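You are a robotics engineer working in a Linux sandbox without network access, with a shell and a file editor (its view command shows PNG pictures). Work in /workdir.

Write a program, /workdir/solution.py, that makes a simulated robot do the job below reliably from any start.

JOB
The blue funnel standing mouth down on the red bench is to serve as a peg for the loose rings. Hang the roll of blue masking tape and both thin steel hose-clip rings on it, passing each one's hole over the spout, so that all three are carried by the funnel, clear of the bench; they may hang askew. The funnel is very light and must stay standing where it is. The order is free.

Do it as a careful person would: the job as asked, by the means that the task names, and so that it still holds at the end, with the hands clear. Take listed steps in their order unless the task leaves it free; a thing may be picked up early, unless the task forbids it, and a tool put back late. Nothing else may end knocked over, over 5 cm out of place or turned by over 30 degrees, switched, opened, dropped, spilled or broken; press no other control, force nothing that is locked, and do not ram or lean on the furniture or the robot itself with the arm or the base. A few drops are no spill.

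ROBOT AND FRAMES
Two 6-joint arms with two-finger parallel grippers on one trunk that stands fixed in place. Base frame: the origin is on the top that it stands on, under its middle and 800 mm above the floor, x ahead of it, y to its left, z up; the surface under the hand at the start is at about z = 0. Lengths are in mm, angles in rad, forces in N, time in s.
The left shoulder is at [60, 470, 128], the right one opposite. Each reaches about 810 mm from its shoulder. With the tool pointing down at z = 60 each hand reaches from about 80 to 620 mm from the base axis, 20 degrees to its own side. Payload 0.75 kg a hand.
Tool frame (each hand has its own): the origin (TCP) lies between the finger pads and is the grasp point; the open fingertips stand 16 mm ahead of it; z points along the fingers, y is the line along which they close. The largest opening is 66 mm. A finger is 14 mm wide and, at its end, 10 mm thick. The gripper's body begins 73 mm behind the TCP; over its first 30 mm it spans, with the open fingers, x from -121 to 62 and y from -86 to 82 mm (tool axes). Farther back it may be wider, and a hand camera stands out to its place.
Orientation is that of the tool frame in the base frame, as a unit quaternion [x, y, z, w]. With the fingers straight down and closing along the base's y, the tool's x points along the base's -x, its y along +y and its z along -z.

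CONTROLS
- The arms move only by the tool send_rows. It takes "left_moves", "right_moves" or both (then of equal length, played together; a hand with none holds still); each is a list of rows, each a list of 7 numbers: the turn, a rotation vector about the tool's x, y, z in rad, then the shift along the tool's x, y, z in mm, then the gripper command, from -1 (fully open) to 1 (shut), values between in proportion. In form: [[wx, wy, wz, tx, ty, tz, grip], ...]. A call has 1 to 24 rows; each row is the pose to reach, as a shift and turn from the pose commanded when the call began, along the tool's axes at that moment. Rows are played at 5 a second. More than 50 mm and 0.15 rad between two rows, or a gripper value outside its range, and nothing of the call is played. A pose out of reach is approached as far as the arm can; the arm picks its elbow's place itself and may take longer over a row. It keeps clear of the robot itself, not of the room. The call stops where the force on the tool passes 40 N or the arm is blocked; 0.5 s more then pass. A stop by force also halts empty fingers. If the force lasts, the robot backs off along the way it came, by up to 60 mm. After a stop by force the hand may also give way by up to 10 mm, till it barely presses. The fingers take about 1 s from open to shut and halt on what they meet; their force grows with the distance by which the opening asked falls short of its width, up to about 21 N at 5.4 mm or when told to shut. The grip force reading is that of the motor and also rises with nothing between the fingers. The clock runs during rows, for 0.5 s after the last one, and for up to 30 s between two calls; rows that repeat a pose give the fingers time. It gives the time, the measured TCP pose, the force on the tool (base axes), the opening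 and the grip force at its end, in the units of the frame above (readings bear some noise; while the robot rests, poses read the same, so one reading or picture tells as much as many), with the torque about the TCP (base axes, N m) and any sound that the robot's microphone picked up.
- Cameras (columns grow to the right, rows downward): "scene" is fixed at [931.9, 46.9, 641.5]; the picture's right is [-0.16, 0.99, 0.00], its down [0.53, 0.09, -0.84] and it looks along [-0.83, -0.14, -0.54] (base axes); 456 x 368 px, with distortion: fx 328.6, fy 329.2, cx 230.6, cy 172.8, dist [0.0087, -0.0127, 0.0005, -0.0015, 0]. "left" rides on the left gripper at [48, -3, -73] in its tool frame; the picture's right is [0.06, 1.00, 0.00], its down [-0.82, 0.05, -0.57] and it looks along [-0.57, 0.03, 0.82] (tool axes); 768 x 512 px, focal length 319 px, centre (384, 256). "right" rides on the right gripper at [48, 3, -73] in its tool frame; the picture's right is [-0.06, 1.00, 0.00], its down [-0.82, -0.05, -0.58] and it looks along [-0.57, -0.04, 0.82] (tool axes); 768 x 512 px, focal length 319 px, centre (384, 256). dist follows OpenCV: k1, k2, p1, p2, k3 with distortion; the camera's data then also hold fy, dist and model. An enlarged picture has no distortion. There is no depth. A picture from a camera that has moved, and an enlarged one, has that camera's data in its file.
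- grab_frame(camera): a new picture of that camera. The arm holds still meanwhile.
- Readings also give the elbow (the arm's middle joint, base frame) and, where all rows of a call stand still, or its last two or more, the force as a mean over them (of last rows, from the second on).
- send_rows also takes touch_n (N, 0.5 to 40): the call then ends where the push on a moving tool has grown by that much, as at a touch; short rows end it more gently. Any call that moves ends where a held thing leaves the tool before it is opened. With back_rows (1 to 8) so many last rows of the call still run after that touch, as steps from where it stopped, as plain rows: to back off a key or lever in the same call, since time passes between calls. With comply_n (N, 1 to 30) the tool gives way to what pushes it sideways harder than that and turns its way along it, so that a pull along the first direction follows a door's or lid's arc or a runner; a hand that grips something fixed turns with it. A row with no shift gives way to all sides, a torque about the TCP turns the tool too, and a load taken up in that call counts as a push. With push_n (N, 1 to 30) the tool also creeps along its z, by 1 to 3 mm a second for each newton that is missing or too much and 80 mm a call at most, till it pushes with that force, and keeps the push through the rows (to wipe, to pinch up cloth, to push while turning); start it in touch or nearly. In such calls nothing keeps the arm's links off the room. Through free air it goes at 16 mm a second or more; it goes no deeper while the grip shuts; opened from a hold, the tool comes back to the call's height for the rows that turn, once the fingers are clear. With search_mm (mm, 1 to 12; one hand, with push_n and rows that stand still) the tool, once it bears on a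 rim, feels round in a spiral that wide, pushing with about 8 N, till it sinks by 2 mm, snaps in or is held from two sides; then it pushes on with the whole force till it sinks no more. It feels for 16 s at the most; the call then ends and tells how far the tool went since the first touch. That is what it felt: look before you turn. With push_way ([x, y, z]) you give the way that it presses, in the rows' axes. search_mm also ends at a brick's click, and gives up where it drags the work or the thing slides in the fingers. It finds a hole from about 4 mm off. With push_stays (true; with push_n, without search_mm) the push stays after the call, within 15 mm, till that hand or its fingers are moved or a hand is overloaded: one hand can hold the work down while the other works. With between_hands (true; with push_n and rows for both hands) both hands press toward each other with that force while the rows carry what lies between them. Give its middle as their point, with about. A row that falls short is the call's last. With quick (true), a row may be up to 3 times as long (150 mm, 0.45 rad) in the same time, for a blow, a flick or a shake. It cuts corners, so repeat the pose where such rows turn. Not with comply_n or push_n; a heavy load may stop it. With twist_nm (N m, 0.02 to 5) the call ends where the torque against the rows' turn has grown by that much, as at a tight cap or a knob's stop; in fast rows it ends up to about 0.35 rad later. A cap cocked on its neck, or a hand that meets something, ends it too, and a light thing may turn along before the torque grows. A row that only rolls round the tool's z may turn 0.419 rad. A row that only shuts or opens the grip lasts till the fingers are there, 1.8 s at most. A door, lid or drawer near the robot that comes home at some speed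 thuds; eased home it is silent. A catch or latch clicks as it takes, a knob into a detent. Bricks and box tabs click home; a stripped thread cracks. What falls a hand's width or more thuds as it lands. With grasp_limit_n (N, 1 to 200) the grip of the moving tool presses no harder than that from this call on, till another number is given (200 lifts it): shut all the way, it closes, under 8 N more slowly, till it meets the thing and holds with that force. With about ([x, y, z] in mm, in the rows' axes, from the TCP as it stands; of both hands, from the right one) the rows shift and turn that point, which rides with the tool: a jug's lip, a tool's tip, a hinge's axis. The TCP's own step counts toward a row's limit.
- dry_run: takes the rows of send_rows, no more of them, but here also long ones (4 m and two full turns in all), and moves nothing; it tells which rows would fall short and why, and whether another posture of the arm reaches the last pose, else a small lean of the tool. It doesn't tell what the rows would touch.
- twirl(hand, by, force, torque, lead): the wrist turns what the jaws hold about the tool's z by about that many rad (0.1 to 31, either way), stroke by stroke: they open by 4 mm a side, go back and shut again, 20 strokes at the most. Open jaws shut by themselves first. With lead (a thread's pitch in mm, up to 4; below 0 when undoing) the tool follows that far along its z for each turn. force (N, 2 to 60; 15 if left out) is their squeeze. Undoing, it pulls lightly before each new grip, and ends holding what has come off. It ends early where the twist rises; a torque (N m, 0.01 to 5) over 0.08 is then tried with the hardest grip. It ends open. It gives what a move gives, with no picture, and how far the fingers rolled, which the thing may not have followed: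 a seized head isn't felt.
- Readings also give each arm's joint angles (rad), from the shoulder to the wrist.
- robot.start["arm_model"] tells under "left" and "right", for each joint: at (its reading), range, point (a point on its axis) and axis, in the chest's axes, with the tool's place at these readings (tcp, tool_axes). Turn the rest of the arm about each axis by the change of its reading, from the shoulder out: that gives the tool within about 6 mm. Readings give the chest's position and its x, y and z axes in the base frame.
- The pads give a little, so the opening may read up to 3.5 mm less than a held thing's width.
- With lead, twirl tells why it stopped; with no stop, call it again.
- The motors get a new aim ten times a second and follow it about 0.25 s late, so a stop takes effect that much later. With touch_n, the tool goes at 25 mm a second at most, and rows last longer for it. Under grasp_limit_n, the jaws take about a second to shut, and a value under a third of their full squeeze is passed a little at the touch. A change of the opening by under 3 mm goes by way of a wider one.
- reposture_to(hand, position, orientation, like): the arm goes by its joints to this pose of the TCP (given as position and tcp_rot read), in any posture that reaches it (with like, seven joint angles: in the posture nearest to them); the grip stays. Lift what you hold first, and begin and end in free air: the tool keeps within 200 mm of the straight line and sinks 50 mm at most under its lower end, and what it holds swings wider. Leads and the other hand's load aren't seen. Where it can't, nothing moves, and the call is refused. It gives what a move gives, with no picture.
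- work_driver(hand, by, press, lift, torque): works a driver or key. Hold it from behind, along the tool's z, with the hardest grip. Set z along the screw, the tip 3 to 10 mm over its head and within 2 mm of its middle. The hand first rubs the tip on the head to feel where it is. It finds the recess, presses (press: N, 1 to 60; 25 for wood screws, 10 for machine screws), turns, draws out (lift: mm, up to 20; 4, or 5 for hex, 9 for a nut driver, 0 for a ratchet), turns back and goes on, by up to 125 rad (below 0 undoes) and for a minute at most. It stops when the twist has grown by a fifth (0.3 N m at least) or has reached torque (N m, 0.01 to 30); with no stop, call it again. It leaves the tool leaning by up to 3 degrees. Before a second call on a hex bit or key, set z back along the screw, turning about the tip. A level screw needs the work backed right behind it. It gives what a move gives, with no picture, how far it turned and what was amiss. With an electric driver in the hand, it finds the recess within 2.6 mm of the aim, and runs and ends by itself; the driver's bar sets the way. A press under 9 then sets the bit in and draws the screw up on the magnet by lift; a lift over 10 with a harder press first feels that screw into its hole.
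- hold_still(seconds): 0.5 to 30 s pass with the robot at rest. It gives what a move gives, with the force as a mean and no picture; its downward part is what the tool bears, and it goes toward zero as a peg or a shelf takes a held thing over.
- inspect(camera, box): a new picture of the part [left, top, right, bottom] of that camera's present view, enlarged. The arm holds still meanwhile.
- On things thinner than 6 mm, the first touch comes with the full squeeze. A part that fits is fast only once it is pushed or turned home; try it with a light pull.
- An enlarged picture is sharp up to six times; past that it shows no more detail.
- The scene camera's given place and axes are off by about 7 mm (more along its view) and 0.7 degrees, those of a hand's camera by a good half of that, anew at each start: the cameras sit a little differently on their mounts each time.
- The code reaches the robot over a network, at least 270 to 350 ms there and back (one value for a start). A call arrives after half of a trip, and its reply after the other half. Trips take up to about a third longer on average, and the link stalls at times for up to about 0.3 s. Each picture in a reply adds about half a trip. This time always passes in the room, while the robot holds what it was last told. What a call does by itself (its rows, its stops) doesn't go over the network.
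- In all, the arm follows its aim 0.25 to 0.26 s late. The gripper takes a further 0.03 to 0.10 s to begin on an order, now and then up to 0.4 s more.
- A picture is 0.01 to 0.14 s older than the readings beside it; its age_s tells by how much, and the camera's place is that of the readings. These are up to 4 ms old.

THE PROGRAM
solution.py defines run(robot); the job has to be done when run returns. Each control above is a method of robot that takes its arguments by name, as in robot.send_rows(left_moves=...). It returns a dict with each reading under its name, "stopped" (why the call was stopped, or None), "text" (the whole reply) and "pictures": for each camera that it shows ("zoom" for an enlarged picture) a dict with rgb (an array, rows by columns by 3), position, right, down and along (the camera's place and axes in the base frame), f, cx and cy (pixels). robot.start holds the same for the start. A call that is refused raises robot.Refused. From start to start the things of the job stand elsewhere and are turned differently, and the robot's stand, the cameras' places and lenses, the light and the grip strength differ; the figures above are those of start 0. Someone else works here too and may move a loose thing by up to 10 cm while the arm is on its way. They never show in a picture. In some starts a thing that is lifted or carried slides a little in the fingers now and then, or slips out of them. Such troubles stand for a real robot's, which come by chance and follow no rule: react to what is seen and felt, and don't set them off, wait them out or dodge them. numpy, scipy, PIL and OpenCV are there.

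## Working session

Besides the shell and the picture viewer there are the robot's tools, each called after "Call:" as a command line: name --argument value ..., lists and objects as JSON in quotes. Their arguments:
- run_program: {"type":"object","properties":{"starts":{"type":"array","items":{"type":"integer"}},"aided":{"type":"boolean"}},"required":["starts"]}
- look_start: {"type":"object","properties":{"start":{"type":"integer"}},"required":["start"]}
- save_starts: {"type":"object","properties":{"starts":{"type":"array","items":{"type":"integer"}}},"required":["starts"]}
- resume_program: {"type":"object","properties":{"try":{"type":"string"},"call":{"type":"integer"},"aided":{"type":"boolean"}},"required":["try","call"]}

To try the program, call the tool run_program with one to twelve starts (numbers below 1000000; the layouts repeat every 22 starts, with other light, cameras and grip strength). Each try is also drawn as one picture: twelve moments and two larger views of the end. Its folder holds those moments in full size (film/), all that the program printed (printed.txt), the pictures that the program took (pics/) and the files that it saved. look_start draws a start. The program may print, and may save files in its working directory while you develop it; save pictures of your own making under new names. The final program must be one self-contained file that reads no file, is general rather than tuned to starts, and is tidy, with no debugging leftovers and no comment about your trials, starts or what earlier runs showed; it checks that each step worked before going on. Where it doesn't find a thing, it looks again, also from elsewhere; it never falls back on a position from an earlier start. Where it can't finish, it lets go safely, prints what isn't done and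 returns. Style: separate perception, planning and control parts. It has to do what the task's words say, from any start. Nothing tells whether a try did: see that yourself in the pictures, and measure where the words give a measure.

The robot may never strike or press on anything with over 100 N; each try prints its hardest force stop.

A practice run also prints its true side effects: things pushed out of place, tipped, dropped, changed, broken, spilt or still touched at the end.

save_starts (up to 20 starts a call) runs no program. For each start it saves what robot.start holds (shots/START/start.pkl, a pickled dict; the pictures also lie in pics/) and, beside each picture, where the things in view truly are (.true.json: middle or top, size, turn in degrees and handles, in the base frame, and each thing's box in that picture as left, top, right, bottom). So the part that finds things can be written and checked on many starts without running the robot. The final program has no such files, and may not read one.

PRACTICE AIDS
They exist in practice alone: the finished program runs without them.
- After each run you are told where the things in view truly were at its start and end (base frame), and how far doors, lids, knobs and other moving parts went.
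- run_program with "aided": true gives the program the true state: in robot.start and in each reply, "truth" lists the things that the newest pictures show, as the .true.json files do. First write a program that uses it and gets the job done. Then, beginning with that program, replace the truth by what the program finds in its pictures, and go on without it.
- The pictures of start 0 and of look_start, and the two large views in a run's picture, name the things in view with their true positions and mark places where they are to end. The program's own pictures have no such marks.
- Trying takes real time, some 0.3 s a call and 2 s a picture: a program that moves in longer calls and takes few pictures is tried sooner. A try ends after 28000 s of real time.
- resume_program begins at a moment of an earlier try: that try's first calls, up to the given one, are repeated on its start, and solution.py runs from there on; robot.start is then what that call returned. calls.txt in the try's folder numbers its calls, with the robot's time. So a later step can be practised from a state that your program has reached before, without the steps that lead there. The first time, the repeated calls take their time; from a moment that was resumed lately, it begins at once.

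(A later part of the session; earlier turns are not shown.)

```bash
cd /workdir/dev; cat parts/50_job.py
```

```text
# =============================================================================
# The job
# =============================================================================

ATTEMPTS = 10                        # for each ring
APPROACH = ((45, 40), (22, 15), (0, 12))   # stages: (distance short of the grasp, how far off the ring may be)


class Bench:
    """What is known of the things on the bench."""

    def __init__(self, shoulders):
        self.fixtures = fixtures(shoulders)
        self.clutter = ClutterMap()
        self.funnel = None           # the middle of its foot
        self.loose = {TAPE: [], CLIP: []}
        self.hung = {TAPE: 0, CLIP: 0}
        self.pile = np.nan           # how high over the hung tape the top clip lies
        self.misled = []             # places where a ring that had been sighted was not found again
        self.losses = []             # places where a ring got out of the fingers

    @property
    def tip(self):
        return self.funnel + SPOUT_TOP * UP

    def missing(self, kind):
        return kind.wanted - self.hung[kind]

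    def note_spout(self, view, slack):
        """Places the funnel by its spout's tip, if that shows within slack of where it was."""
        tip, eye = find_spout(view, self.tip, slack), view.camera.place
        if tip is not None:
            self.funnel = (eye + (tip - eye) * (eye[2] - SPOUT_TOP) / (eye[2] - tip[2])) * FLAT
        return tip is not None

    def on_funnel(self, ring):
        return self.funnel is not None and level_distance(ring.place, self.funnel) < 55

    def believes(self, ring):
        """Each sighting that was not borne out calls for a clearer one at that place, and a ring
        can stand on its edge only near where it fell."""
        doubts = sum(level_distance(place, ring.place) < 40 for place in self.misled)
        least = min(0.65 + 0.1 * doubts, 0.85) if ring.tilted else min(0.42 + 0.04 * doubts, 0.5)
        possible = not ring.tilted or any(level_distance(place, ring.place) < 200 for place in self.losses)
        return possible and ring.support > least and not self.on_funnel(ring)

    def recall(self, kind, ring):
        """The known rings that are this one."""
        return [other for other in self.loose[kind] if level_distance(other.place, ring.place) < 40]

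    def forget(self, kind, ring):
        self.loose[kind] = [other for other in self.loose[kind] if other not in self.recall(kind, ring)]

    def remember(self, kind, ring):
        ring = best_of([ring, *self.recall(kind, ring)])
        self.forget(kind, ring)
        self.loose[kind].append(ring)

    def foreseen(self):
        """The bench as it will be with the tape and a clip on the funnel."""
        later = copy(self)
        later.loose, later.hung = {TAPE: [], CLIP: self.loose[CLIP]}, {TAPE: 1, CLIP: 1}
        return later

    def obstacles(self, place, radius):
        """All but the thing that stands at this place."""
        solids = [(self.funnel, FUNNEL, FIRM), (self.funnel, FUNNEL_TAB, 1.0)]
        solids += [(self.funnel, kind.hung_shape, FIRM) for kind, count in self.hung.items() if count]
        solids += [(ring.place * FLAT, ((kind.outer, 0.0), (kind.outer, kind.height)), FIRM if kind is TAPE else 2.0)
                   for kind, rings in self.loose.items() for ring in rings]
        solids = [solid for solid in solids if level_distance(solid[0], place) > 20]
        return Obstacles(self.fixtures + solids, self.clutter, place, radius)


class Job:
    """Hangs the rings one after the other; after any setback it lets go and starts that ring anew."""

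    def __init__(self, robot):
        self.hands = [Hand(robot, side) for side in ("left", "right")]
        self.hand = self.hands[0]
        self.bench = Bench([hand.shoulder for hand in self.hands])
        self.finders = [(kind, kind.find) for kind in (TAPE, CLIP)]
        self.hold = None             # the ring in the fingers
        self.taken_from = None       # the tool's pose when it took that ring
        self.count_due = False       # whether a ring may have come onto the funnel since it was inspected
        self.shallow_holds = 0       # how many rings were laid down again for being held by their edge
        self.failed = []             # (place, yaw) of the attempts that did not get their ring; None if no yaw would do

    # ---- searching ----------------------------------------------------------

    def look_closely(self, kind, ring, slack):
        """The ring in an enlarged picture, if it is within slack of where it was."""
        find = find_standing_clips if ring.tilted else kind.find
        found = find(self.hand.look(ring.place, kind.outer + slack + 10), ring.place, slack)
        return best_of(other for other in found if level_distance(other.place, ring.place) < slack)

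    def scan(self):
        """Notes what the hand sees from where it is; doubtful rings get a closer look."""
        bench, view = self.bench, self.hand.look()
        bench.clutter.add(view)
        funnel = find_funnel(view, view.bench_point(), 300)
        if funnel:
            bench.funnel = funnel.place * FLAT
        elif bench.funnel is not None:
            bench.note_spout(view, 40)
        for kind, find in (finder for finder in self.finders if bench.missing(finder[0])):
            for ring in find(view, view.bench_point(), 260):
                if ring.support < 0.65 and not bench.on_funnel(ring) and not bench.recall(kind, ring):
                    ring = self.look_closely(kind, ring, 15)
                if ring and bench.believes(ring):
                    bench.remember(kind, ring)
        return view

    def survey(self, lookouts, enough=lambda: False):
        hand, views = self.hand, []
        for lookout in lookouts:
            if not enough():
                hand.travel(station(hand.shoulder, *lookout))
                views.append(self.scan())
        return views

    def use(self, hand):
        """Works with this hand from now on. At its first use it surveys its side of the bench."""
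        if hand is not self.hand:
            self.park()
            self.hand = hand
        if hand.mount_error is None:
            hand.mount_error = mount_error(self.survey(LOOKOUTS)[::-1], hand.pose, hand.opening)

    def hands_in_turn(self):
        return sorted(self.hands, key=lambda hand: hand is not self.hand)

    def search(self, enough):
        """Looks from here, then from all lookouts of both hands, until enough() holds."""
        if not enough():
            self.scan()
        for hand in self.hands_in_turn():
            if not enough():
                surveyed = hand.mount_error is not None
                self.use(hand)
                self.survey(LOOKOUTS[::-1] * surveyed + MORE_LOOKOUTS, enough)
        return enough()

    def widen_search(self, kind):
        """From now on, looks also for clips that have come to rest on their edge; tells whether that is new."""
        new = kind is CLIP and bool(self.bench.losses) and (CLIP, find_standing_clips) not in self.finders
        if new:
            self.finders.append((CLIP, find_standing_clips))
        return new

    def funnel_views(self):
        """Pictures from above that show the spout, taken one by one as they are asked for."""
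        bench = self.bench
        for hand in self.hands_in_turn():
            for pose in overlooks(hand.shoulder, bench.tip):
                self.use(hand)
                hand.travel(pose)
                view = hand.look(bench.tip - 50 * UP, 80)
                if bench.note_spout(view, 40):
                    yield view
                else:
                    bench.note_spout(hand.look(), 130)

    def inspect_funnel(self, kind):
        """Tells whether one more ring of this kind hangs round the spout. Where a clip hides the
        one that it lies on, it tells by how much the pile has grown."""
        bench, rings = self.bench, None
        self.count_due = False
        for view in self.funnel_views():
            rings = kind.find_hung(view, bench.funnel, bench.hung[kind] + 1)
            tapes = TAPE.find_hung(view, bench.funnel, bench.hung[TAPE] if kind is CLIP else 0)
            pile = max((ring.place[2] - tape.place[2] for ring, tape in product(rings, tapes)), default=np.nan)
            if len(rings) > bench.hung[kind] or pile > bench.pile + 0.6 * CLIP_HEIGHT:
                bench.hung[kind], bench.pile = bench.hung[kind] + 1, pile
                return True
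        if rings is None:
            raise Setback("the funnel is not seen standing")
        return False

    # ---- picking ------------------------------------------------------------

    def failures(self, ring):
        """The yaws of the attempts that have failed where this ring lies."""
        return [yaw for place, yaw in self.failed if level_distance(place, ring.place) < 30]

    def grasps(self, hand, kind, ring):
        """As (cost, grasp); those like one that failed at this place cost more."""
        ranked = rank_grasps(hand.shoulder, kind, ring, self.bench.obstacles(ring.place * FLAT, kind.outer))
        yaws = [yaw for yaw in self.failures(ring) if yaw is not None]
        return [(cost + sum(3 * crowding(abs(np.sin(grasp.yaw - yaw)), 0.7) for yaw in yaws), grasp)
                for cost, grasp in ranked]

    def choose_hand(self, kind, ring):
        def cost(hand):
            if not overlooks(hand.shoulder, self.bench.tip):
                return np.inf
            return min((cost for cost, _ in self.grasps(hand, kind, ring)), default=1e3) + 1.2 * (hand is not self.hand)

        return min(self.hands, key=cost)

    def choose_grasp(self, kind, ring, near=None):
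        """The best grasp that the arm can reach; once at the ring, preferably one near the last."""
        hand = self.hand
        ranked = self.grasps(hand, kind, levelled(hand.pose, ring) if near else ring)
        if near:
            ranked = [(cost + 0.3 * abs(wrap(grasp.yaw - near.yaw)), grasp) for cost, grasp in ranked]
        for grasp in cheapest(ranked)[:60]:
            goal = grasp.aim(hand.pose, ring) if near else grasp.pose(ring.place * FLAT)
            room = hand.room_at(goal.shifted(2 * UP), hand.way_to(backed_off(goal, HOVER)), np.arange(-12.0, 17.0, 2.0))
            if np.isfinite(room):
                return replace(grasp, room=room)
        self.failed.append((ring.place, None))
        raise Setback(f"there is no way to take the {kind.name}")

    def look_again(self, kind, ring, slack):
        seen = self.look_closely(kind, ring, slack)
        if seen is None:
            self.bench.misled.append(ring.place)
            raise Setback(f"the {kind.name} is not where it was")
        return seen

    def look_with_funnel(self, kind, ring):
        """Finds the ring and the funnel from one pose, so that the gap between them is known well."""
        hand, bench = self.hand, self.bench
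        for pose in overlooks(hand.shoulder, (ring.place + bench.tip) / 2):
            hand.travel(pose)
            seen = bench.note_spout(hand.look(), 40) and self.look_closely(kind, ring, 40)
            if seen:
                bench.funnel = trued(hand.pose, seen, bench.tip) * FLAT
                return levelled(hand.pose, seen)
        return ring

    def hover_over(self, kind, ring):
        """Takes the hand to where its approach begins; gives the grasp, and the ring as seen from there."""
        hand, bench = self.hand, self.bench
        by_funnel = level_distance(ring.place, bench.funnel) < 160
        if by_funnel:
            ring = self.look_with_funnel(kind, ring)
        grasp = self.choose_grasp(kind, ring)
        hand.travel(backed_off(grasp.pose(ring.place * FLAT), HOVER))
        bench.clutter.add(hand.look())
        seen = self.look_again(kind, ring, 32 if by_funnel else 50)
        if by_funnel:                # the arm's error in this posture shifts both alike
            bench.funnel = bench.funnel + (levelled(hand.pose, seen).place - ring.place) * FLAT
        grasp = self.choose_grasp(kind, seen, near=grasp)
        hand.set_opening(kind.opening)
        hover = grasp.stage(hand.shoulder, grasp.aim(hand.pose, seen), HOVER)
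        if (separation(hand.pose, hover) > [50, 0.4]).any():
            hand.travel(hover)
        else:
            hand.move(hover)
        return grasp, seen

    def approach(self, grasp, ring):
        """Comes down round the ring in stages, aiming anew from a picture at each; gives the ring."""
        hand, kind = self.hand, grasp.kind
        for back, slack in APPROACH:
            ring = self.look_again(kind, ring, slack)
            hand.move(grasp.stage(hand.shoulder, grasp.aim(hand.pose, ring), back), step=15, tolerance=2.5 + back / 10)
        for _ in range(2):
            ring = self.look_again(kind, ring, 12)
            goal = grasp.aim(hand.pose, ring)
            if separation(hand.pose, goal)[0] < 3.5 or hand.pressing and grasp.can_close(hand.pose, ring):
                break
            if grasp.room < ARM_LAG + 4:
                hand.edge_in(goal)
            else:
                hand.move(goal.shifted(4 * UP * hand.pressing), tolerance=2.5)
        if not grasp.can_close(hand.pose, ring):
            raise Setback(f"the fingers do not get round the {kind.name}")
        hand.ease_off()
        return ring

    def pick(self, kind, ring):
        """Takes the ring off the bench, and checks how it is held."""
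        self.use(self.choose_hand(kind, ring))
        hand = self.hand
        self.bench.forget(kind, ring)
        grasp, ring = self.hover_over(kind, ring)
        self.failed.append((ring.place, grasp.yaw))
        ring = self.approach(grasp, ring)
        held = hand.pose.inverse() @ ring.pose
        self.taken_from = hand.pose
        self.hold = Hold(kind, held.shifted([0.0, grasp.offset - held.place[1], 0.0]))
        hand.set_opening(kind.widths[0] - 4)
        hand.move(toward(hand.shoulder, backed_off(hand.pose, 35), min(grasp.room - 15, 0)), step=10)
        self.check_hold()
        self.failed.pop()
        if self.hold.bite < 3 and self.shallow_holds < 2:
            self.shallow_holds += 1
            raise Setback(f"the {kind.name} is held only by its edge")

    def tip_over(self, clip):
        """Lays a clip that stands on its edge flat, with a stroke of the shut fingers."""
        self.use(self.choose_hand(CLIP, clip))
        hand, bench = self.hand, self.bench
        bench.forget(CLIP, clip)
        strokes = cheapest(rank_strokes(hand.shoulder, clip, bench.obstacles(clip.place * FLAT, CLIP.outer)))
        if not strokes:
            raise Setback("there is no way to tip the standing clip over")
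        hand.travel(backed_off(strokes[0][0], HOVER))
        shift = (self.look_again(CLIP, clip, 50).place - clip.place) * FLAT
        bench.misled.append(clip.place)
        hand.set_opening(0.0)
        for pose in (backed_off(strokes[0][0], 45), *strokes[0]):
            hand.move(pose.shifted(shift), step=8)
        self.let_go()

    def holds_something(self):
        return self.hold is not None and self.hold.kind.widths[0] < self.hand.opening < self.hold.kind.widths[1]

    def check_hold(self, view=None):
        """Measures how the ring sits in the fingers now."""
        hand, kind = self.hand, self.hold.kind
        if not self.holds_something():
            raise Setback(f"the {kind.name} is not in the fingers")
        view = view or hand.look(hand.pose.to_base(self.hold.middle), kind.outer + 15)
        ring = find_held(view, kind.circles, hand.pose @ self.hold.pinch, hand.pose @ self.hold.ring)
        if ring is None:
            raise Setback(f"the {kind.name} is not seen in the fingers")
        self.hold = Hold(kind, hand.pose.inverse() @ ring.pose)

    # ---- hanging ------------------------------------------------------------

    def release_depth(self):
        """How far under the spout's tip the held ring's middle is to be let go."""
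        kind = self.hold.kind
        return SPOUT_TOP - seat_height(kind.hole) - kind.height / 2 - kind.drop - CLIP_HEIGHT * self.bench.hung[CLIP]

    def choose_carry(self):
        hand, bench = self.hand, self.bench
        obstacles = bench.obstacles(bench.funnel, TAPE_OUTER + 20)
        for axes in cheapest(rank_carries(hand.shoulder, self.hold, bench.tip, self.release_depth(), obstacles))[:15]:
            high, low = (self.hold.tool_for(axes, bench.tip + rise * UP) for rise in (60, -self.release_depth()))
            if all(hand.reachable(hand.way_to(high), [low])):
                return axes
        raise Setback(f"the {self.hold.kind.name} cannot be brought over the spout as it is held")

    def vantage(self, axes, tip, height, margin, choice):
        hand = self.hand
        return vantages(hand.shoulder, hand.lens, self.hold, hand.opening, axes, tip, height, margin)[choice]

    def carry_to_spout(self):
        """Takes the ring to where the spout's tip shows below it; gives the tool's axes."""
        hand, bench, misses = self.hand, self.bench, 0
        for _ in range(5):
            axes = self.choose_carry()
            planned = self.hold.askew(axes)
            hand.travel(self.vantage(axes, bench.tip, 50 + self.hold.kind.height / 2, 28, misses), step=30)
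            view = hand.look()
            self.check_hold(view)
            if not bench.note_spout(view, 130 if misses else 50):
                misses += 1
            elif self.hold.askew(axes) < planned + 0.15:
                return axes
        raise Setback("the spout is not seen")

    def check_ring_and_spout(self, tip, slack):
        """Measures both in one picture; gives the tip, or None where it does not show."""
        hand = self.hand
        middle = hand.pose.to_base(self.hold.middle)
        view = hand.look(middle, max(self.hold.kind.outer + 20, level_distance(middle, tip) + slack + 10))
        self.check_hold(view)
        seen = find_spout(view, tip, slack)
        return seen if seen is not None and abs(seen[2] - SPOUT_TOP) < 15 else None

    def close_in(self, axes, tip):
        """Brings the ring close over the tip, to where that shows, and measures both; gives the tip."""
        hand, kind = self.hand, self.hold.kind
        for choice in range(4):
            height = kind.height / 2 + kind.outer * np.sin(self.hold.askew(axes)) + 14
            hand.come_down(self.vantage(axes, tip, height, 18, choice), step=12, tolerance=4)
            seen = self.check_ring_and_spout(tip, 20)
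            if seen is not None:
                hand.come_down(self.hold.tool_for(axes, seen + (height - 6) * UP), step=8, tolerance=2.5)
                return seen
        raise Setback("the spout is not where it was")

    def hang(self):
        """Passes the held ring over the spout, lowers it nearly to its seat and lets it go."""
        hand, kind = self.hand, self.hold.kind
        axes = self.carry_to_spout()
        self.count_due = True
        tip = self.close_in(axes, self.bench.tip)
        hand.move(self.hold.tool_for(axes, tip - (kind.height / 2 + 4) * UP), step=10, tolerance=2.5)
        if hand.pressing:
            raise Setback(f"the {kind.name} meets something on its way over the spout")
        seen = self.check_ring_and_spout(tip, 10)
        tip = tip if seen is None else seen
        if level_distance(hand.pose.to_base(self.hold.middle), tip) > kind.hole - FUNNEL[-1][0]:
            raise Setback(f"the {kind.name} is not round the spout")
        hand.move(self.hold.tool_for(axes, tip - self.release_depth() * UP), step=8)
        self.let_go()

    # ---- letting go ---------------------------------------------------------

    def let_go(self):
        hand = self.hand
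        if self.hold:
            hand.set_opening(max(self.hold.kind.letting_go, hand.opening + 6))
            self.hold = None
        hand.rise()
        hand.set_opening(MAX_OPENING)

    def put_down(self):
        """Lays the held ring on a clear spot, and lets it go."""
        hand, hold = self.hand, self.hold
        near = self.taken_from.to_base(hold.middle) * FLAT
        ranked = rank_rests(hand.shoulder, hold, near, self.bench.obstacles(near, hold.kind.outer))
        rest = cheapest(ranked + [(1e3, self.taken_from)])[0]
        hand.travel(backed_off(rest, HOVER), step=30)
        hand.move(backed_off(rest, 30), step=15)
        hand.move(rest, step=10)
        self.bench.remember(hold.kind, Sighting(upright(rest.to_base(hold.middle) * FLAT), 0.5))
        self.count_due = False
        self.let_go()

    def recover(self):
        """Leaves the hand empty, open and high, whatever it was doing."""
        if self.hold and not self.holds_something():
            self.bench.losses.append(self.hand.pose.place)
        for _ in range(3):
            try:
                return self.put_down() if self.holds_something() else self.let_go()
            except Setback as setback:
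                print(f"While letting go: {setback}.")
        return self.let_go()

    def park(self):
        self.hand.travel(station(self.hand.shoulder, *PARKING))

    # ---- the whole job ------------------------------------------------------

    def urgency(self, ring):
        """Rings near the funnel come first, while it is slimmer; those that gave trouble come last."""
        return level_distance(ring.place, self.bench.funnel) + 200 * (len(self.failures(ring)) - ring.support)

    def hang_next(self, kind):
        """One attempt at hanging a ring of this kind; False if none is missing or to be found."""
        bench = self.bench
        if self.count_due:
            self.inspect_funnel(kind)
        if not bench.missing(kind):
            return False
        if not self.search(lambda: bench.loose[kind]):
            return self.inspect_funnel(kind) or self.widen_search(kind)
        ring = min(bench.loose[kind], key=self.urgency)
        if ring.tilted:
            self.tip_over(ring)
            return True
        self.pick(kind, ring)
        self.hang()
        if not self.inspect_funnel(kind):
            raise Setback(f"the {kind.name} is not seen on the funnel")
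        return True

    def hemmed_in(self, ring):
        """Whether this clip would be much harder to take with the other rings on the funnel."""
        now, later = (min(cost for hand in self.hands for cost, _ in
                          rank_grasps(hand.shoulder, CLIP, ring, bench.obstacles(ring.place * FLAT, CLIP.outer)))
                      for bench in (self.bench, self.bench.foreseen()))
        return later > now + 3

    def free_next(self):
        """One attempt at moving a hemmed-in clip to a clear spot; False if there is none."""
        loose = self.bench.loose
        self.search(lambda: len(loose[CLIP]) >= CLIP.wanted)
        ring = next(filter(self.hemmed_in, loose[CLIP]), None)
        if ring:
            self.pick(CLIP, ring)
            self.put_down()
        return ring is not None

    def repeat(self, attempt, times):
        """Makes the attempt again and again, till it tells that there is nothing left for it."""
        for _ in range(times):
            try:
                if not attempt():
                    break
            except Setback as setback:
                print(f"Trying again: {setback}.")
                self.recover()

    def run(self):
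        bench = self.bench
        try:
            self.use(self.hand)
            if self.search(lambda: bench.funnel is not None):
                self.repeat(self.free_next, ATTEMPTS)
                for kind in (TAPE, CLIP):
                    self.repeat(partial(self.hang_next, kind), ATTEMPTS * kind.wanted)
            else:
                print("The funnel was not found.")
            self.park()
        except Setback as setback:
            print(f"Giving up: {setback}.")
        for kind in bench.hung:
            state = "Not done" if bench.missing(kind) else "Done"
            print(f"{state}: {kind.name}, {bench.hung[kind]} of {kind.wanted} seen hanging on the funnel.")


def run(robot):
    Job(robot).run()
```

View /workdir/runs/051_start131/film.png

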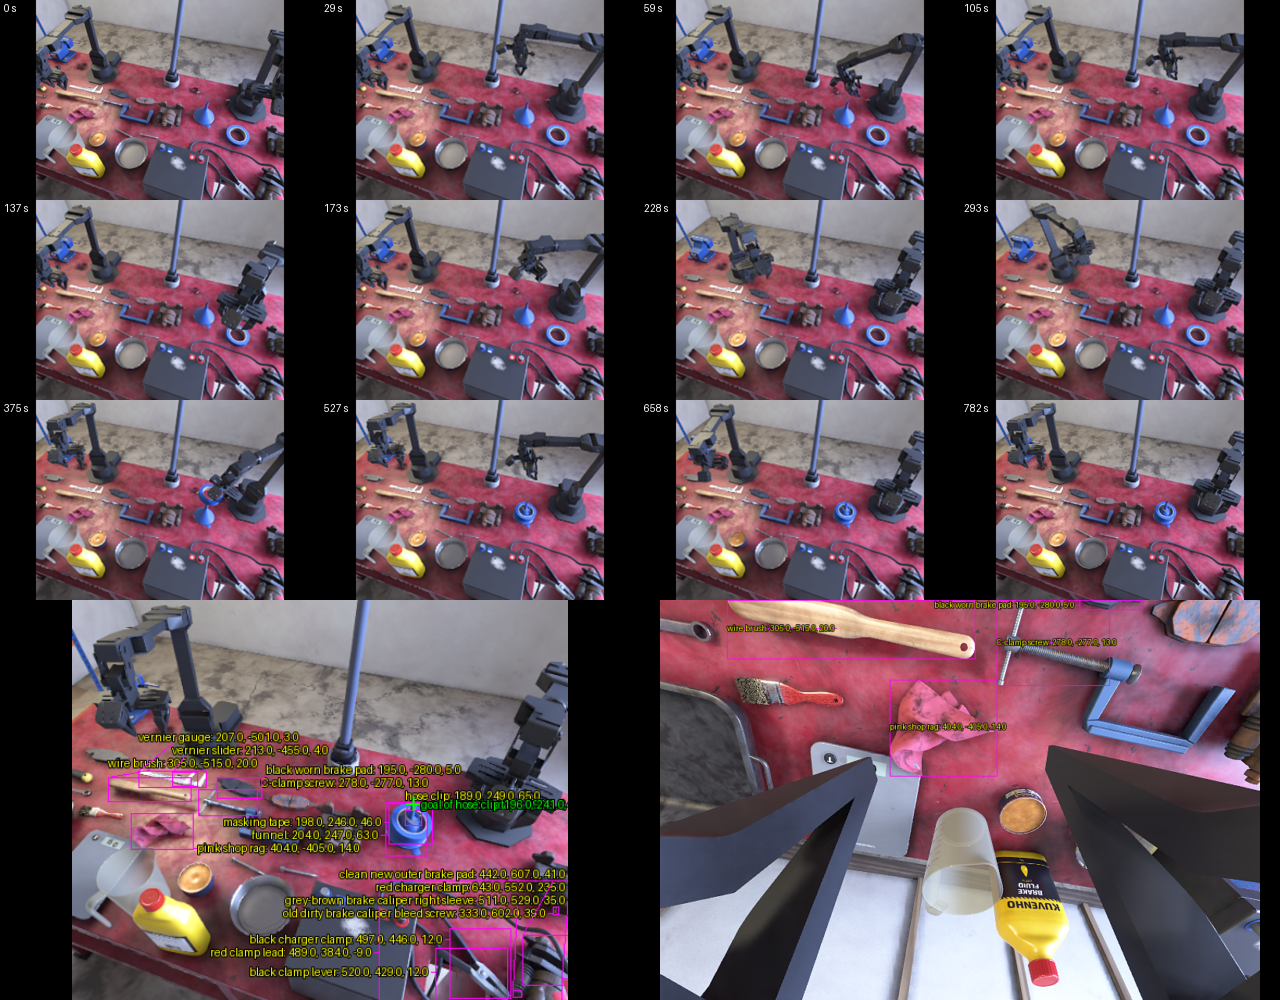

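```bash
cd /workdir/dev; cat parts/20_perception.py
```

```text
# =============================================================================
# Perception
# =============================================================================

# Edges of a finger as its own hand's camera sees them: (x, y beyond the pad, z) in the tool frame.
FINGER_OUTLINE = np.array([[17.3, 22.0, -30.0], [8.3, 0.9, 16.0], [8.3, 0.0, 16.0],
                           [-1.7, 0.0, 16.0], [-26.5, 7.0, -52.0]])


class View:
    """A picture, its camera, and the colour channels that the things stand out in."""

    def __init__(self, picture):
        axes = [unit(np.asarray(picture[name], float)) for name in ("right", "down", "along")]
        self.camera = Pose(np.asarray(picture["position"], float), np.column_stack(axes))
        self.focal = np.array([picture["f"], picture.get("fy", picture["f"])], float)
        self.middle = np.array([picture["cx"], picture["cy"]], float) - 0.5
        self.size = np.array(picture["rgb"].shape[1::-1])
        self.colours = rgb = picture["rgb"].astype(np.float32)
        red, green, blue = cv2.split(rgb)
        self.channels = {"blue": (blue - red) / (blue + red + 30),
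                         "red": (red - green) / (red + green + 20),
                         "paint": (red - green) / 100,
                         "light": np.log(green + 15),
                         "pale": np.log((rgb.min(2) + 15) / (rgb.max(2) + 15)),
                         "free": np.ones_like(green)}

    def project(self, points):
        local = self.camera.to_local(points)
        return local[..., :2] / np.maximum(local[..., 2:], 1e-3) * self.focal + self.middle

    def scale_at(self, point):
        """Pixels per mm at this point."""
        return self.focal[0] / max(self.camera.to_local(point)[2], 1.0)

    def sample(self, channel, pixels):
        """Values at a 2-D array of pixels; NaN outside the picture and behind the fingers."""
        columns, rows = np.moveaxis(np.clip(pixels, -1e4, 1e4).astype(np.float32), -1, 0)
        values, free = (cv2.remap(self.channels[name], columns, rows, cv2.INTER_LINEAR)
                        for name in (channel, "free"))
        return np.where(free > 0.99, values, np.nan)

    def finger_wedges(self, tool, opening):
        """The corners of the part of the picture that each finger covers."""
        reach = 20.0 * self.focal[0]
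        return [np.vstack([corners[1:4], corners[1] + reach * unit(corners[0] - corners[1]),
                           corners[3] + reach * unit(corners[4] - corners[3])])
                for corners in (self.project(finger_outline(tool, opening, side)) for side in (-1, 1))]

    def mask_fingers(self, tool, opening):
        """Marks what the fingers cover as unseen."""
        for wedge in self.finger_wedges(tool, opening):
            hull = cv2.convexHull(wedge.round().astype(np.int32))
            cv2.fillConvexPoly(self.channels["free"], hull, 0.0)
            cv2.polylines(self.channels["free"], [hull], True, 0.0, int(self.focal[0] / 45) + 1)

    def hide_line(self, points, width):
        """Marks a closed line of this width (mm) as unseen."""
        cv2.polylines(self.channels["free"], [self.project(points).round().astype(np.int32)], True, 0.0,
                      int(width * self.scale_at(points[0])) + 1)

    def bench_point(self):
        """Where the part of the picture that no finger covers meets the bench."""
        ray = self.camera.axes @ [0.0, -0.3, 1.0]
        return self.camera.place - ray * self.camera.place[2] / min(ray[2], -0.3)

    def box_around(self, point, half_width):
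        """The part of the picture, in its own proportions, that holds this much round a point."""
        half = np.minimum(half_width * self.scale_at(point) * self.size / self.size[1], self.size / 2)
        middle = np.clip(self.project(point), half, self.size - half)
        return [int(v) for v in (*(middle - half), *(middle + half))]


def ring_facets(view, ring, radii, height):
    """The corners, in the picture, of short pieces of a ring."""
    corners = [circle(radius, level, full_turn(36))[0] for radius, level in product(radii, (0.0, height))]
    corners = view.project(ring.to_base(corners)).swapaxes(0, 1)
    return np.hstack([corners, np.roll(corners, 1, 0)])


def distance_from(view, shapes):
    """Per pixel, how many pixels away the nearest of these convex shapes is."""
    clear = np.ones(view.size[::-1], np.uint8)
    for shape in shapes:
        cv2.fillConvexPoly(clear, cv2.convexHull(shape.round().astype(np.int32)), 0)
    return cv2.distanceTransform(clear, cv2.DIST_L2, 5)


def finger_outline(tool, opening, side):
    return tool.to_base((FINGER_OUTLINE + [0, opening / 2, 0]) * [1, side, 1])


@dataclass(eq=False)
class Sighting:
    """A round thing as fitted to a picture: its pose has the middle of its foot as origin."""
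    pose: Pose
    support: float                   # share of its outline that the picture confirms
    housing: np.ndarray = None       # clips: the way from the middle to the screw housing

    @property
    def place(self):
        return self.pose.place

    @property
    def axis(self):
        return self.pose.axes[:, 2]

    @property
    def tilted(self):
        """Whether it leans more than the hand's own error can make it seem to."""
        return angle_between(self.axis, UP) > 0.25


# ---- finding things on the bench --------------------------------------------

def plane_grid(middle, half_width, step):
    offsets = np.arange(-half_width, half_width + step / 2, step)
    x, y = np.meshgrid(middle[0] + offsets, middle[1] + offsets)
    return np.dstack([x, y, np.zeros_like(x)])


def annulus_mean(values, inner, outer):
    """Mean of the known values over an annulus round each cell, and the share that is known."""
    span = np.arange(-int(outer), int(outer) + 1)
    radius = np.hypot(*np.meshgrid(span, span))
    kernel = ((radius >= inner) & (radius <= outer)).astype(np.float32)
    known, total = (cv2.filter2D(image.astype(np.float32), -1, kernel / kernel.sum(),
                                 borderType=cv2.BORDER_CONSTANT)
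                    for image in (np.isfinite(values), np.nan_to_num(values)))
    return total / np.maximum(known, 0.05), known


def peaks(score, grid, least, apart, count):
    """The places of the highest scores, no two closer than apart."""
    score, found = score.copy(), []
    while len(found) < count and score.max() >= least:
        place = grid[np.unravel_index(score.argmax(), score.shape)]
        found.append(place)
        score[np.linalg.norm(grid - place, axis=-1) < apart] = -np.inf
    return found


# Annuli (inner radius, outer radius, height) that are blue (+) or not blue (-), with weights.
TAPE_PATTERN = ((43, 54, 25, 1.0), (0, 34, 25, -0.7), (62, 70, 25, -0.3))
FUNNEL_PATTERN = ((40, 54, 6, 0.5), (0, 30, 36, 0.5), (64, 76, 3, -0.8))


def blue_candidates(view, pattern, middle, half_width, step=2.5):
    grid = plane_grid(middle, half_width + 80, step)
    score = np.zeros(grid.shape[:2])
    for inner, outer, height, weight in pattern:
        blue = np.clip(view.sample("blue", view.project(grid + height * UP)) / 0.12 - 0.3, 0, 1)
        mean, known = annulus_mean(blue, inner / step, outer / step)
        score += np.where(known > 0.35, weight * mean, -1.0)
    return peaks(score, grid, 0.45, 50, 4)


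def moved(image, shift):
    """The image as sampled this many cells (x, y) away from each cell."""
    return np.roll(image, -np.round(shift[1::-1]).astype(int), (0, 1))


def clip_candidates(view, middle, half_width):
    """Places at the height of middle where a thin light or pale line runs round a clip-sized circle."""
    step = float(np.clip(1 / view.scale_at(middle), 0.35, 0.7))
    grid = plane_grid(middle, half_width + 25, step) + middle[2] * UP
    pixels = view.project(grid + CLIP_HEIGHT * UP)
    images = [cv2.GaussianBlur(view.sample(name, pixels), (0, 0), 0.7) for name in ("light", "pale")]
    gap = max(1.1, 1.5 / view.scale_at(middle)) / step
    score = np.zeros_like(images[0])
    ways = heading(np.arange(16) * np.pi / 16)
    for way in ways:
        ridge = np.fmax(*(image - np.maximum(moved(image, gap * way), moved(image, -gap * way))
                          for image in images))
        ridge = np.minimum(np.fmax(ridge / 0.25 - 0.1, 0), 1)
        ridge = cv2.dilate(ridge, np.ones((int(1.5 / step) // 2 * 2 + 1,) * 2, np.uint8))
        score += moved(ridge, CLIP_RADIUS / step * way) + moved(ridge, -CLIP_RADIUS / step * way)
    return peaks(score / (2 * len(ways)), grid, 0.17, 15, 5)


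# ---- fitting outlines -------------------------------------------------------

@dataclass
class Outline:
    """Points of a model's outline with their tangents, and how the outline shows."""
    points: np.ndarray
    tangents: np.ndarray
    rises: dict                      # per channel, the least change going outward; signed
    ridge: bool = False              # a thin line rather than a step


def circle(radius, height, angles):
    return radius * heading(angles) + height * UP, heading(angles + np.pi / 2)


def silhouette(profile, eye, spacing=3.0):
    """Points and tangents of a round solid's outline as seen from eye, in the solid's frame."""
    rim = [(0.0, profile[0][1]), *profile, (0.0, profile[-1][1])]
    distance, toward = np.hypot(eye[0], eye[1]) + 1e-6, bearing(eye)

    def faces_eye(a, b, angles):
        return ((b[1] - a[1]) * (distance * np.cos(angles - toward) - a[0])
                > (b[0] - a[0]) * (eye[2] - a[1]))

    pieces = []
    for below, corner, above in zip(rim, rim[1:], rim[2:]):
        angles = np.linspace(0, 2 * np.pi, max(16, int(2 * np.pi * corner[0] / spacing)), endpoint=False)
        angles = angles[faces_eye(below, corner, angles) != faces_eye(corner, above, angles)]
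        pieces.append(circle(*corner, angles))
    for (r0, z0), (r1, z1) in zip(profile, profile[1:]):
        cosine = (r0 + (r1 - r0) / (z1 - z0) * (eye[2] - z0)) / distance
        for sign in (-1, 1) if abs(cosine) < 1 else ():
            way = heading(toward + sign * np.arccos(cosine))
            foot, top = r0 * way + z0 * UP, r1 * way + z1 * UP
            shares = np.linspace(0, 1, int(np.linalg.norm(top - foot) / spacing) + 2)[1:-1, None]
            pieces.append((foot + shares * (top - foot), np.tile(unit(top - foot), (len(shares), 1))))
    return [np.vstack(part) for part in zip(*pieces)]


def full_turn(count):
    return np.linspace(0, 2 * np.pi, count, endpoint=False)


def funnel_silhouette(eye):
    """The part of the funnel's outline that does not have the funnel itself behind it."""
    points, tangents = silhouette(FUNNEL, eye, spacing=1.5)
    rim_radius, rim_height = FUNNEL[1]
    behind = eye + (points - eye) * (eye[2] - rim_height) / (eye[2] - points[:, 2:])
    clear = (np.hypot(behind[:, 0], behind[:, 1]) > rim_radius - 0.1) | (points[:, 2] <= rim_height)
    return points[clear], tangents[clear]


def bore_outline(eye):
    """The edge of the spout's bore; seen aslant, its far side is lit and has no clear edge."""
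    angles = full_turn(40)
    if angle_between(eye - SPOUT_TOP * UP, UP) > 0.2:
        angles = angles[np.cos(angles - bearing(eye)) > -0.35]
    return Outline(*circle(SPOUT_BORE, SPOUT_TOP, angles), {"light": 0.15})


def funnel_outlines(eye):
    points, tangents = funnel_silhouette(eye)
    return [Outline(points[::2], tangents[::2], {"blue": -0.15}), bore_outline(eye)]


def spout_outlines(eye):
    points, tangents = funnel_silhouette(eye)
    upper = points[:, 2] > SPOUT_TOP - 15
    return [bore_outline(eye), Outline(points[upper], tangents[upper], {"blue": -0.15})]


def tape_outlines(eye):
    return [Outline(*silhouette(((TAPE_OUTER, 0.0), (TAPE_OUTER, TAPE_HEIGHT)), eye), {"blue": -0.15}),
            Outline(*circle(TAPE_CORE, TAPE_HEIGHT, full_turn(90)), {"blue": 0.06})]


def clip_outlines(eye):
    return [Outline(*circle(CLIP_RADIUS, CLIP_HEIGHT, full_turn(90)), {"pale": 0.06, "light": 0.15}, ridge=True)]


def hung_clip_outlines(eye):
    """Against the blue funnel only the band's top edge is pale; its sides mirror the blue."""
    return [Outline(*circle(CLIP_RADIUS, CLIP_HEIGHT, full_turn(90)), {"pale": 0.12}, ridge=True)]


def edge_response(profiles, rise, ridge=False, gap=4):
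    """How much each position along each profile looks like an edge or a line; 1 is just enough."""
    before, after = (np.pad(part, pad, constant_values=np.nan) for part, pad in
                     ((profiles[:, :-gap], ((0, 0), (gap, 0))), (profiles[:, gap:], ((0, 0), (0, gap)))))
    return (profiles - np.maximum(before, after) if ridge else after - before) / rise


def best_offsets(response, offsets):
    """Per row: the offset in the middle of the strongest response near zero, and that response."""
    response = np.nan_to_num(response, nan=-1.0)
    nearness = 1 - 0.4 * (offsets / offsets[-1]) ** 2
    best = (response * nearness).argmax(1)
    strength = response[np.arange(len(best)), best]
    weights = np.clip(response - 0.6 * strength[:, None], 0, None)
    weights *= np.abs(np.arange(len(offsets)) - best[:, None]) <= 6
    return (weights @ offsets) / np.maximum(weights.sum(1), 1e-6), strength


def match_outlines(view, pose, outlines, reach):
    """Searches reach mm to either side of the outlines; gives the model points, the normals
    and the pixels of what was found, and how many points were looked for in all."""
    matches, total = [], 0
    for outline in (outline for outline in outlines if len(outline.points)):
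        points = pose.to_base(outline.points)
        scale = view.scale_at(points.mean(0))
        pixels = view.project(points)
        along = unit(view.project(pose.to_base(outline.points + 0.1 * outline.tangents)) - pixels)
        normals = along[:, ::-1] * [1, -1]
        inward = view.project(pose.to_base(outline.points * UP)) - pixels
        normals *= -np.sign((normals * inward).sum(1))[:, None]
        width = max(1.5, (0.9 if outline.ridge else 0.4) * scale)
        steps = int(4 * reach * scale / width) + 5
        offsets = np.arange(-steps, steps + 1) * width / 4
        probes = pixels[:, None] + offsets[:, None] * normals[:, None]
        lanes = [probes + side * width / 2 * along[:, None] for side in (-1, 0, 1)]
        responses = [edge_response(np.mean([view.sample(name, lane) for lane in lanes], 0), rise, outline.ridge)
                     for name, rise in outline.rises.items()]
        shift, strength = best_offsets(np.max(responses, 0), offsets)
        found = strength > 1
        matches.append((outline.points[found], normals[found], (pixels + shift[:, None] * normals)[found]))
        total += len(points)
    return (*(np.vstack(part) for part in zip(*matches)), total)


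def fit_outlines(view, outlines_from, guess, reaches, spread, tilt_spread, tolerance=0.35):
    """Fits a round model to the picture. The guess is trusted to within spread (mm, along its
    axes) and tilt_spread; each pass searches the next of reaches to either side of the outline."""
    pivot = outlines_from(guess.to_local(view.camera.place))[0].points.mean(0) * UP
    scale = view.scale_at(guess.to_base(pivot))
    tolerance = max(tolerance * scale, 0.6)
    prior = np.r_[np.broadcast_to(spread, 3), tilt_spread, tilt_spread]

    def posed(change):
        rotation = turn([change[3], change[4], 0.0])
        return guess @ Pose(change[:3] + pivot - rotation @ pivot, rotation)

    def misfit(change):
        return ((view.project(posed(change).to_base(points)) - targets) * normals).sum(1)

    def residuals(change, width):
        error = misfit(change) / width
        return np.r_[np.sign(error) * np.sqrt(np.log1p(error ** 2)), change / prior]

    change = np.zeros(5)
    for reach in reaches:
        pose = posed(change)
        outlines = outlines_from(pose.to_local(view.camera.place))
        points, normals, targets, total = match_outlines(view, pose, outlines, reach)
        if len(points) < 8:
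            return Sighting(pose, 0.0)
        width = max(tolerance / 2, reach * scale / 6)
        change = least_squares(residuals, change, args=(width,), x_scale=[1, 1, 1, 0.02, 0.02], max_nfev=25).x
    return Sighting(posed(change), float((np.abs(misfit(change)) < tolerance).sum() / total))


# ---- matching circles to edges of any colour --------------------------------

TAPE_CIRCLES = ((TAPE_OUTER, TAPE_HEIGHT), (TAPE_CORE, TAPE_HEIGHT), (TAPE_INNER, TAPE_HEIGHT), (TAPE_INNER, 0.0))
CLIP_CIRCLES = tuple(product((CLIP_RADIUS - 0.4, CLIP_RADIUS + 0.4), (CLIP_HEIGHT, 0.0)))


def edge_field(view, scale):
    """Per pixel, a vector at twice the angle that the edge there faces; it is longest on clear edges."""
    image = cv2.GaussianBlur(np.log(view.colours + 15), (0, 0), max(0.2 * scale, 0.6))
    slopes = (cv2.Sobel(image, -1, 1, 0) + 1j * cv2.Sobel(image, -1, 0, 1)) * scale / 8
    size = (np.abs(slopes) ** 2).sum(2)
    field = (slopes ** 2).sum(2) / (cv2.GaussianBlur(size, (0, 0), 0.8 * scale) + size + 0.08 ** 2)
    return np.dstack([field.real, field.imag]) * view.channels["free"][..., None]


def posed_rings(frame, states):
    """Places and axes for states (x, y, z, swing, roll): turned about the frame's y and x, then shifted."""
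    axes = frame.axes @ Rotation.from_euler("YX", states[:, 3:]).as_matrix()
    return frame.place + (axes @ states[:, :3, None])[..., 0], axes


def state_of(frame, ring):
    swing, roll, _ = Rotation.from_matrix(frame.axes.T @ ring.axes).as_euler("YXZ")
    return np.r_[frame.to_local(ring.place) @ turn([0, swing, 0]) @ turn([roll, 0, 0]), swing, roll]


def edge_scores(view, field, places, axes, circles):
    """For each of many poses of a ring, how well its circles run along edges."""
    points, tangents = (np.vstack(part) for part in zip(*(circle(*each, full_turn(36)) for each in circles)))
    here, ahead = (view.project(places[:, None] + local @ axes.swapaxes(1, 2))
                   for local in (points, points + tangents))
    facing = cv2.remap(field, here.astype(np.float32), None, cv2.INTER_LINEAR) @ [1, 1j]
    return -(facing * (unit(ahead - here) @ [1, -1j]) ** 2).real.mean(1)


def fit_circles(view, circles, frame, states, penalty, coarse=False):
    """The ring whose circles lie best on edges, less the penalty of its state; it is sought from
    the given states on, within their bounds."""
    scale, bounds = view.scale_at(frame.place), (states.min(0), states.max(0))
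    edges = edge_field(view, scale)
    steps = np.array(list(product((-1, 0, 1), repeat=5))) * [0.8, 1.2, 1.2, 0.05, 0.05]
    for blur, stride in ((1.5, 2.0), (1.1, 1.5)) * coarse + ((0.8, 1.0), (0.6, 0.5), (0.4, 0.3), (0.2, 0.0)):
        field = cv2.GaussianBlur(edges, (0, 0), blur * scale)
        scores = edge_scores(view, field, *posed_rings(frame, states), circles) - penalty(states)
        best = states[np.argsort(-scores)[:25]]
        states = np.unique(np.clip(np.vstack(best[:, None] + stride * steps), *bounds).round(3), axis=0)
    places, axes = posed_rings(frame, best)
    return Sighting(Pose(places[0], axes[0]), scores.max())


# ---- the hand's own camera --------------------------------------------------

def mount_error(views, tool, opening):
    """How far a hand's camera sits from its given place (tool frame), from pictures of the
    open fingers over different parts of the bench; zero if the fingers do not stand out."""
    view = views[0]
    paint = np.max([other.channels["paint"] for other in views], 0)
    view.channels["fingers"] = np.clip(paint, 0.1, 0.7)
    points, tangents = [], []
    for side in (-1, 1):
        corners = finger_outline(tool, opening, side)
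        for start, end, share, count in ((1, 0, 0.45, 20), (2, 3, 0.9, 10), (3, 4, 0.4, 20)):
            run = corners[end] - corners[start]
            points.append(corners[start] + np.linspace(0.08, share, count)[:, None] * run)
            tangents.append(np.tile(unit(run) * side * (1 if start > end else -1), (count, 1)))
    points, tangents = np.vstack(points), np.vstack(tangents)

    def misfit(shift):
        return ((view.project(points - shift) - targets) * normals).sum(1)

    shift = np.zeros(3)
    for reach in (35, 12, 5):
        pixels = view.project(points - shift)
        normals = unit(view.project(points - shift + 0.1 * tangents) - pixels)[:, ::-1] * [1, -1]
        offsets = np.arange(-reach, reach + 0.1, 0.5)
        probes = (pixels[:, None] + offsets[:, None] * normals[:, None]).astype(np.float32)
        profiles = cv2.remap(view.channels["fingers"], probes[..., 0], probes[..., 1], cv2.INTER_LINEAR)
        moves, strength = best_offsets(edge_response(profiles, 0.15), offsets)
        targets = pixels + moves[:, None] * normals
        shift = least_squares(lambda s: misfit(s) * (strength > 1), shift, loss="cauchy", f_scale=reach / 6).x
    agreed = (np.abs(misfit(shift)) < 1.5) & (strength > 1)
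    return shift @ tool.axes if agreed.mean() > 0.7 else np.zeros(3)
```

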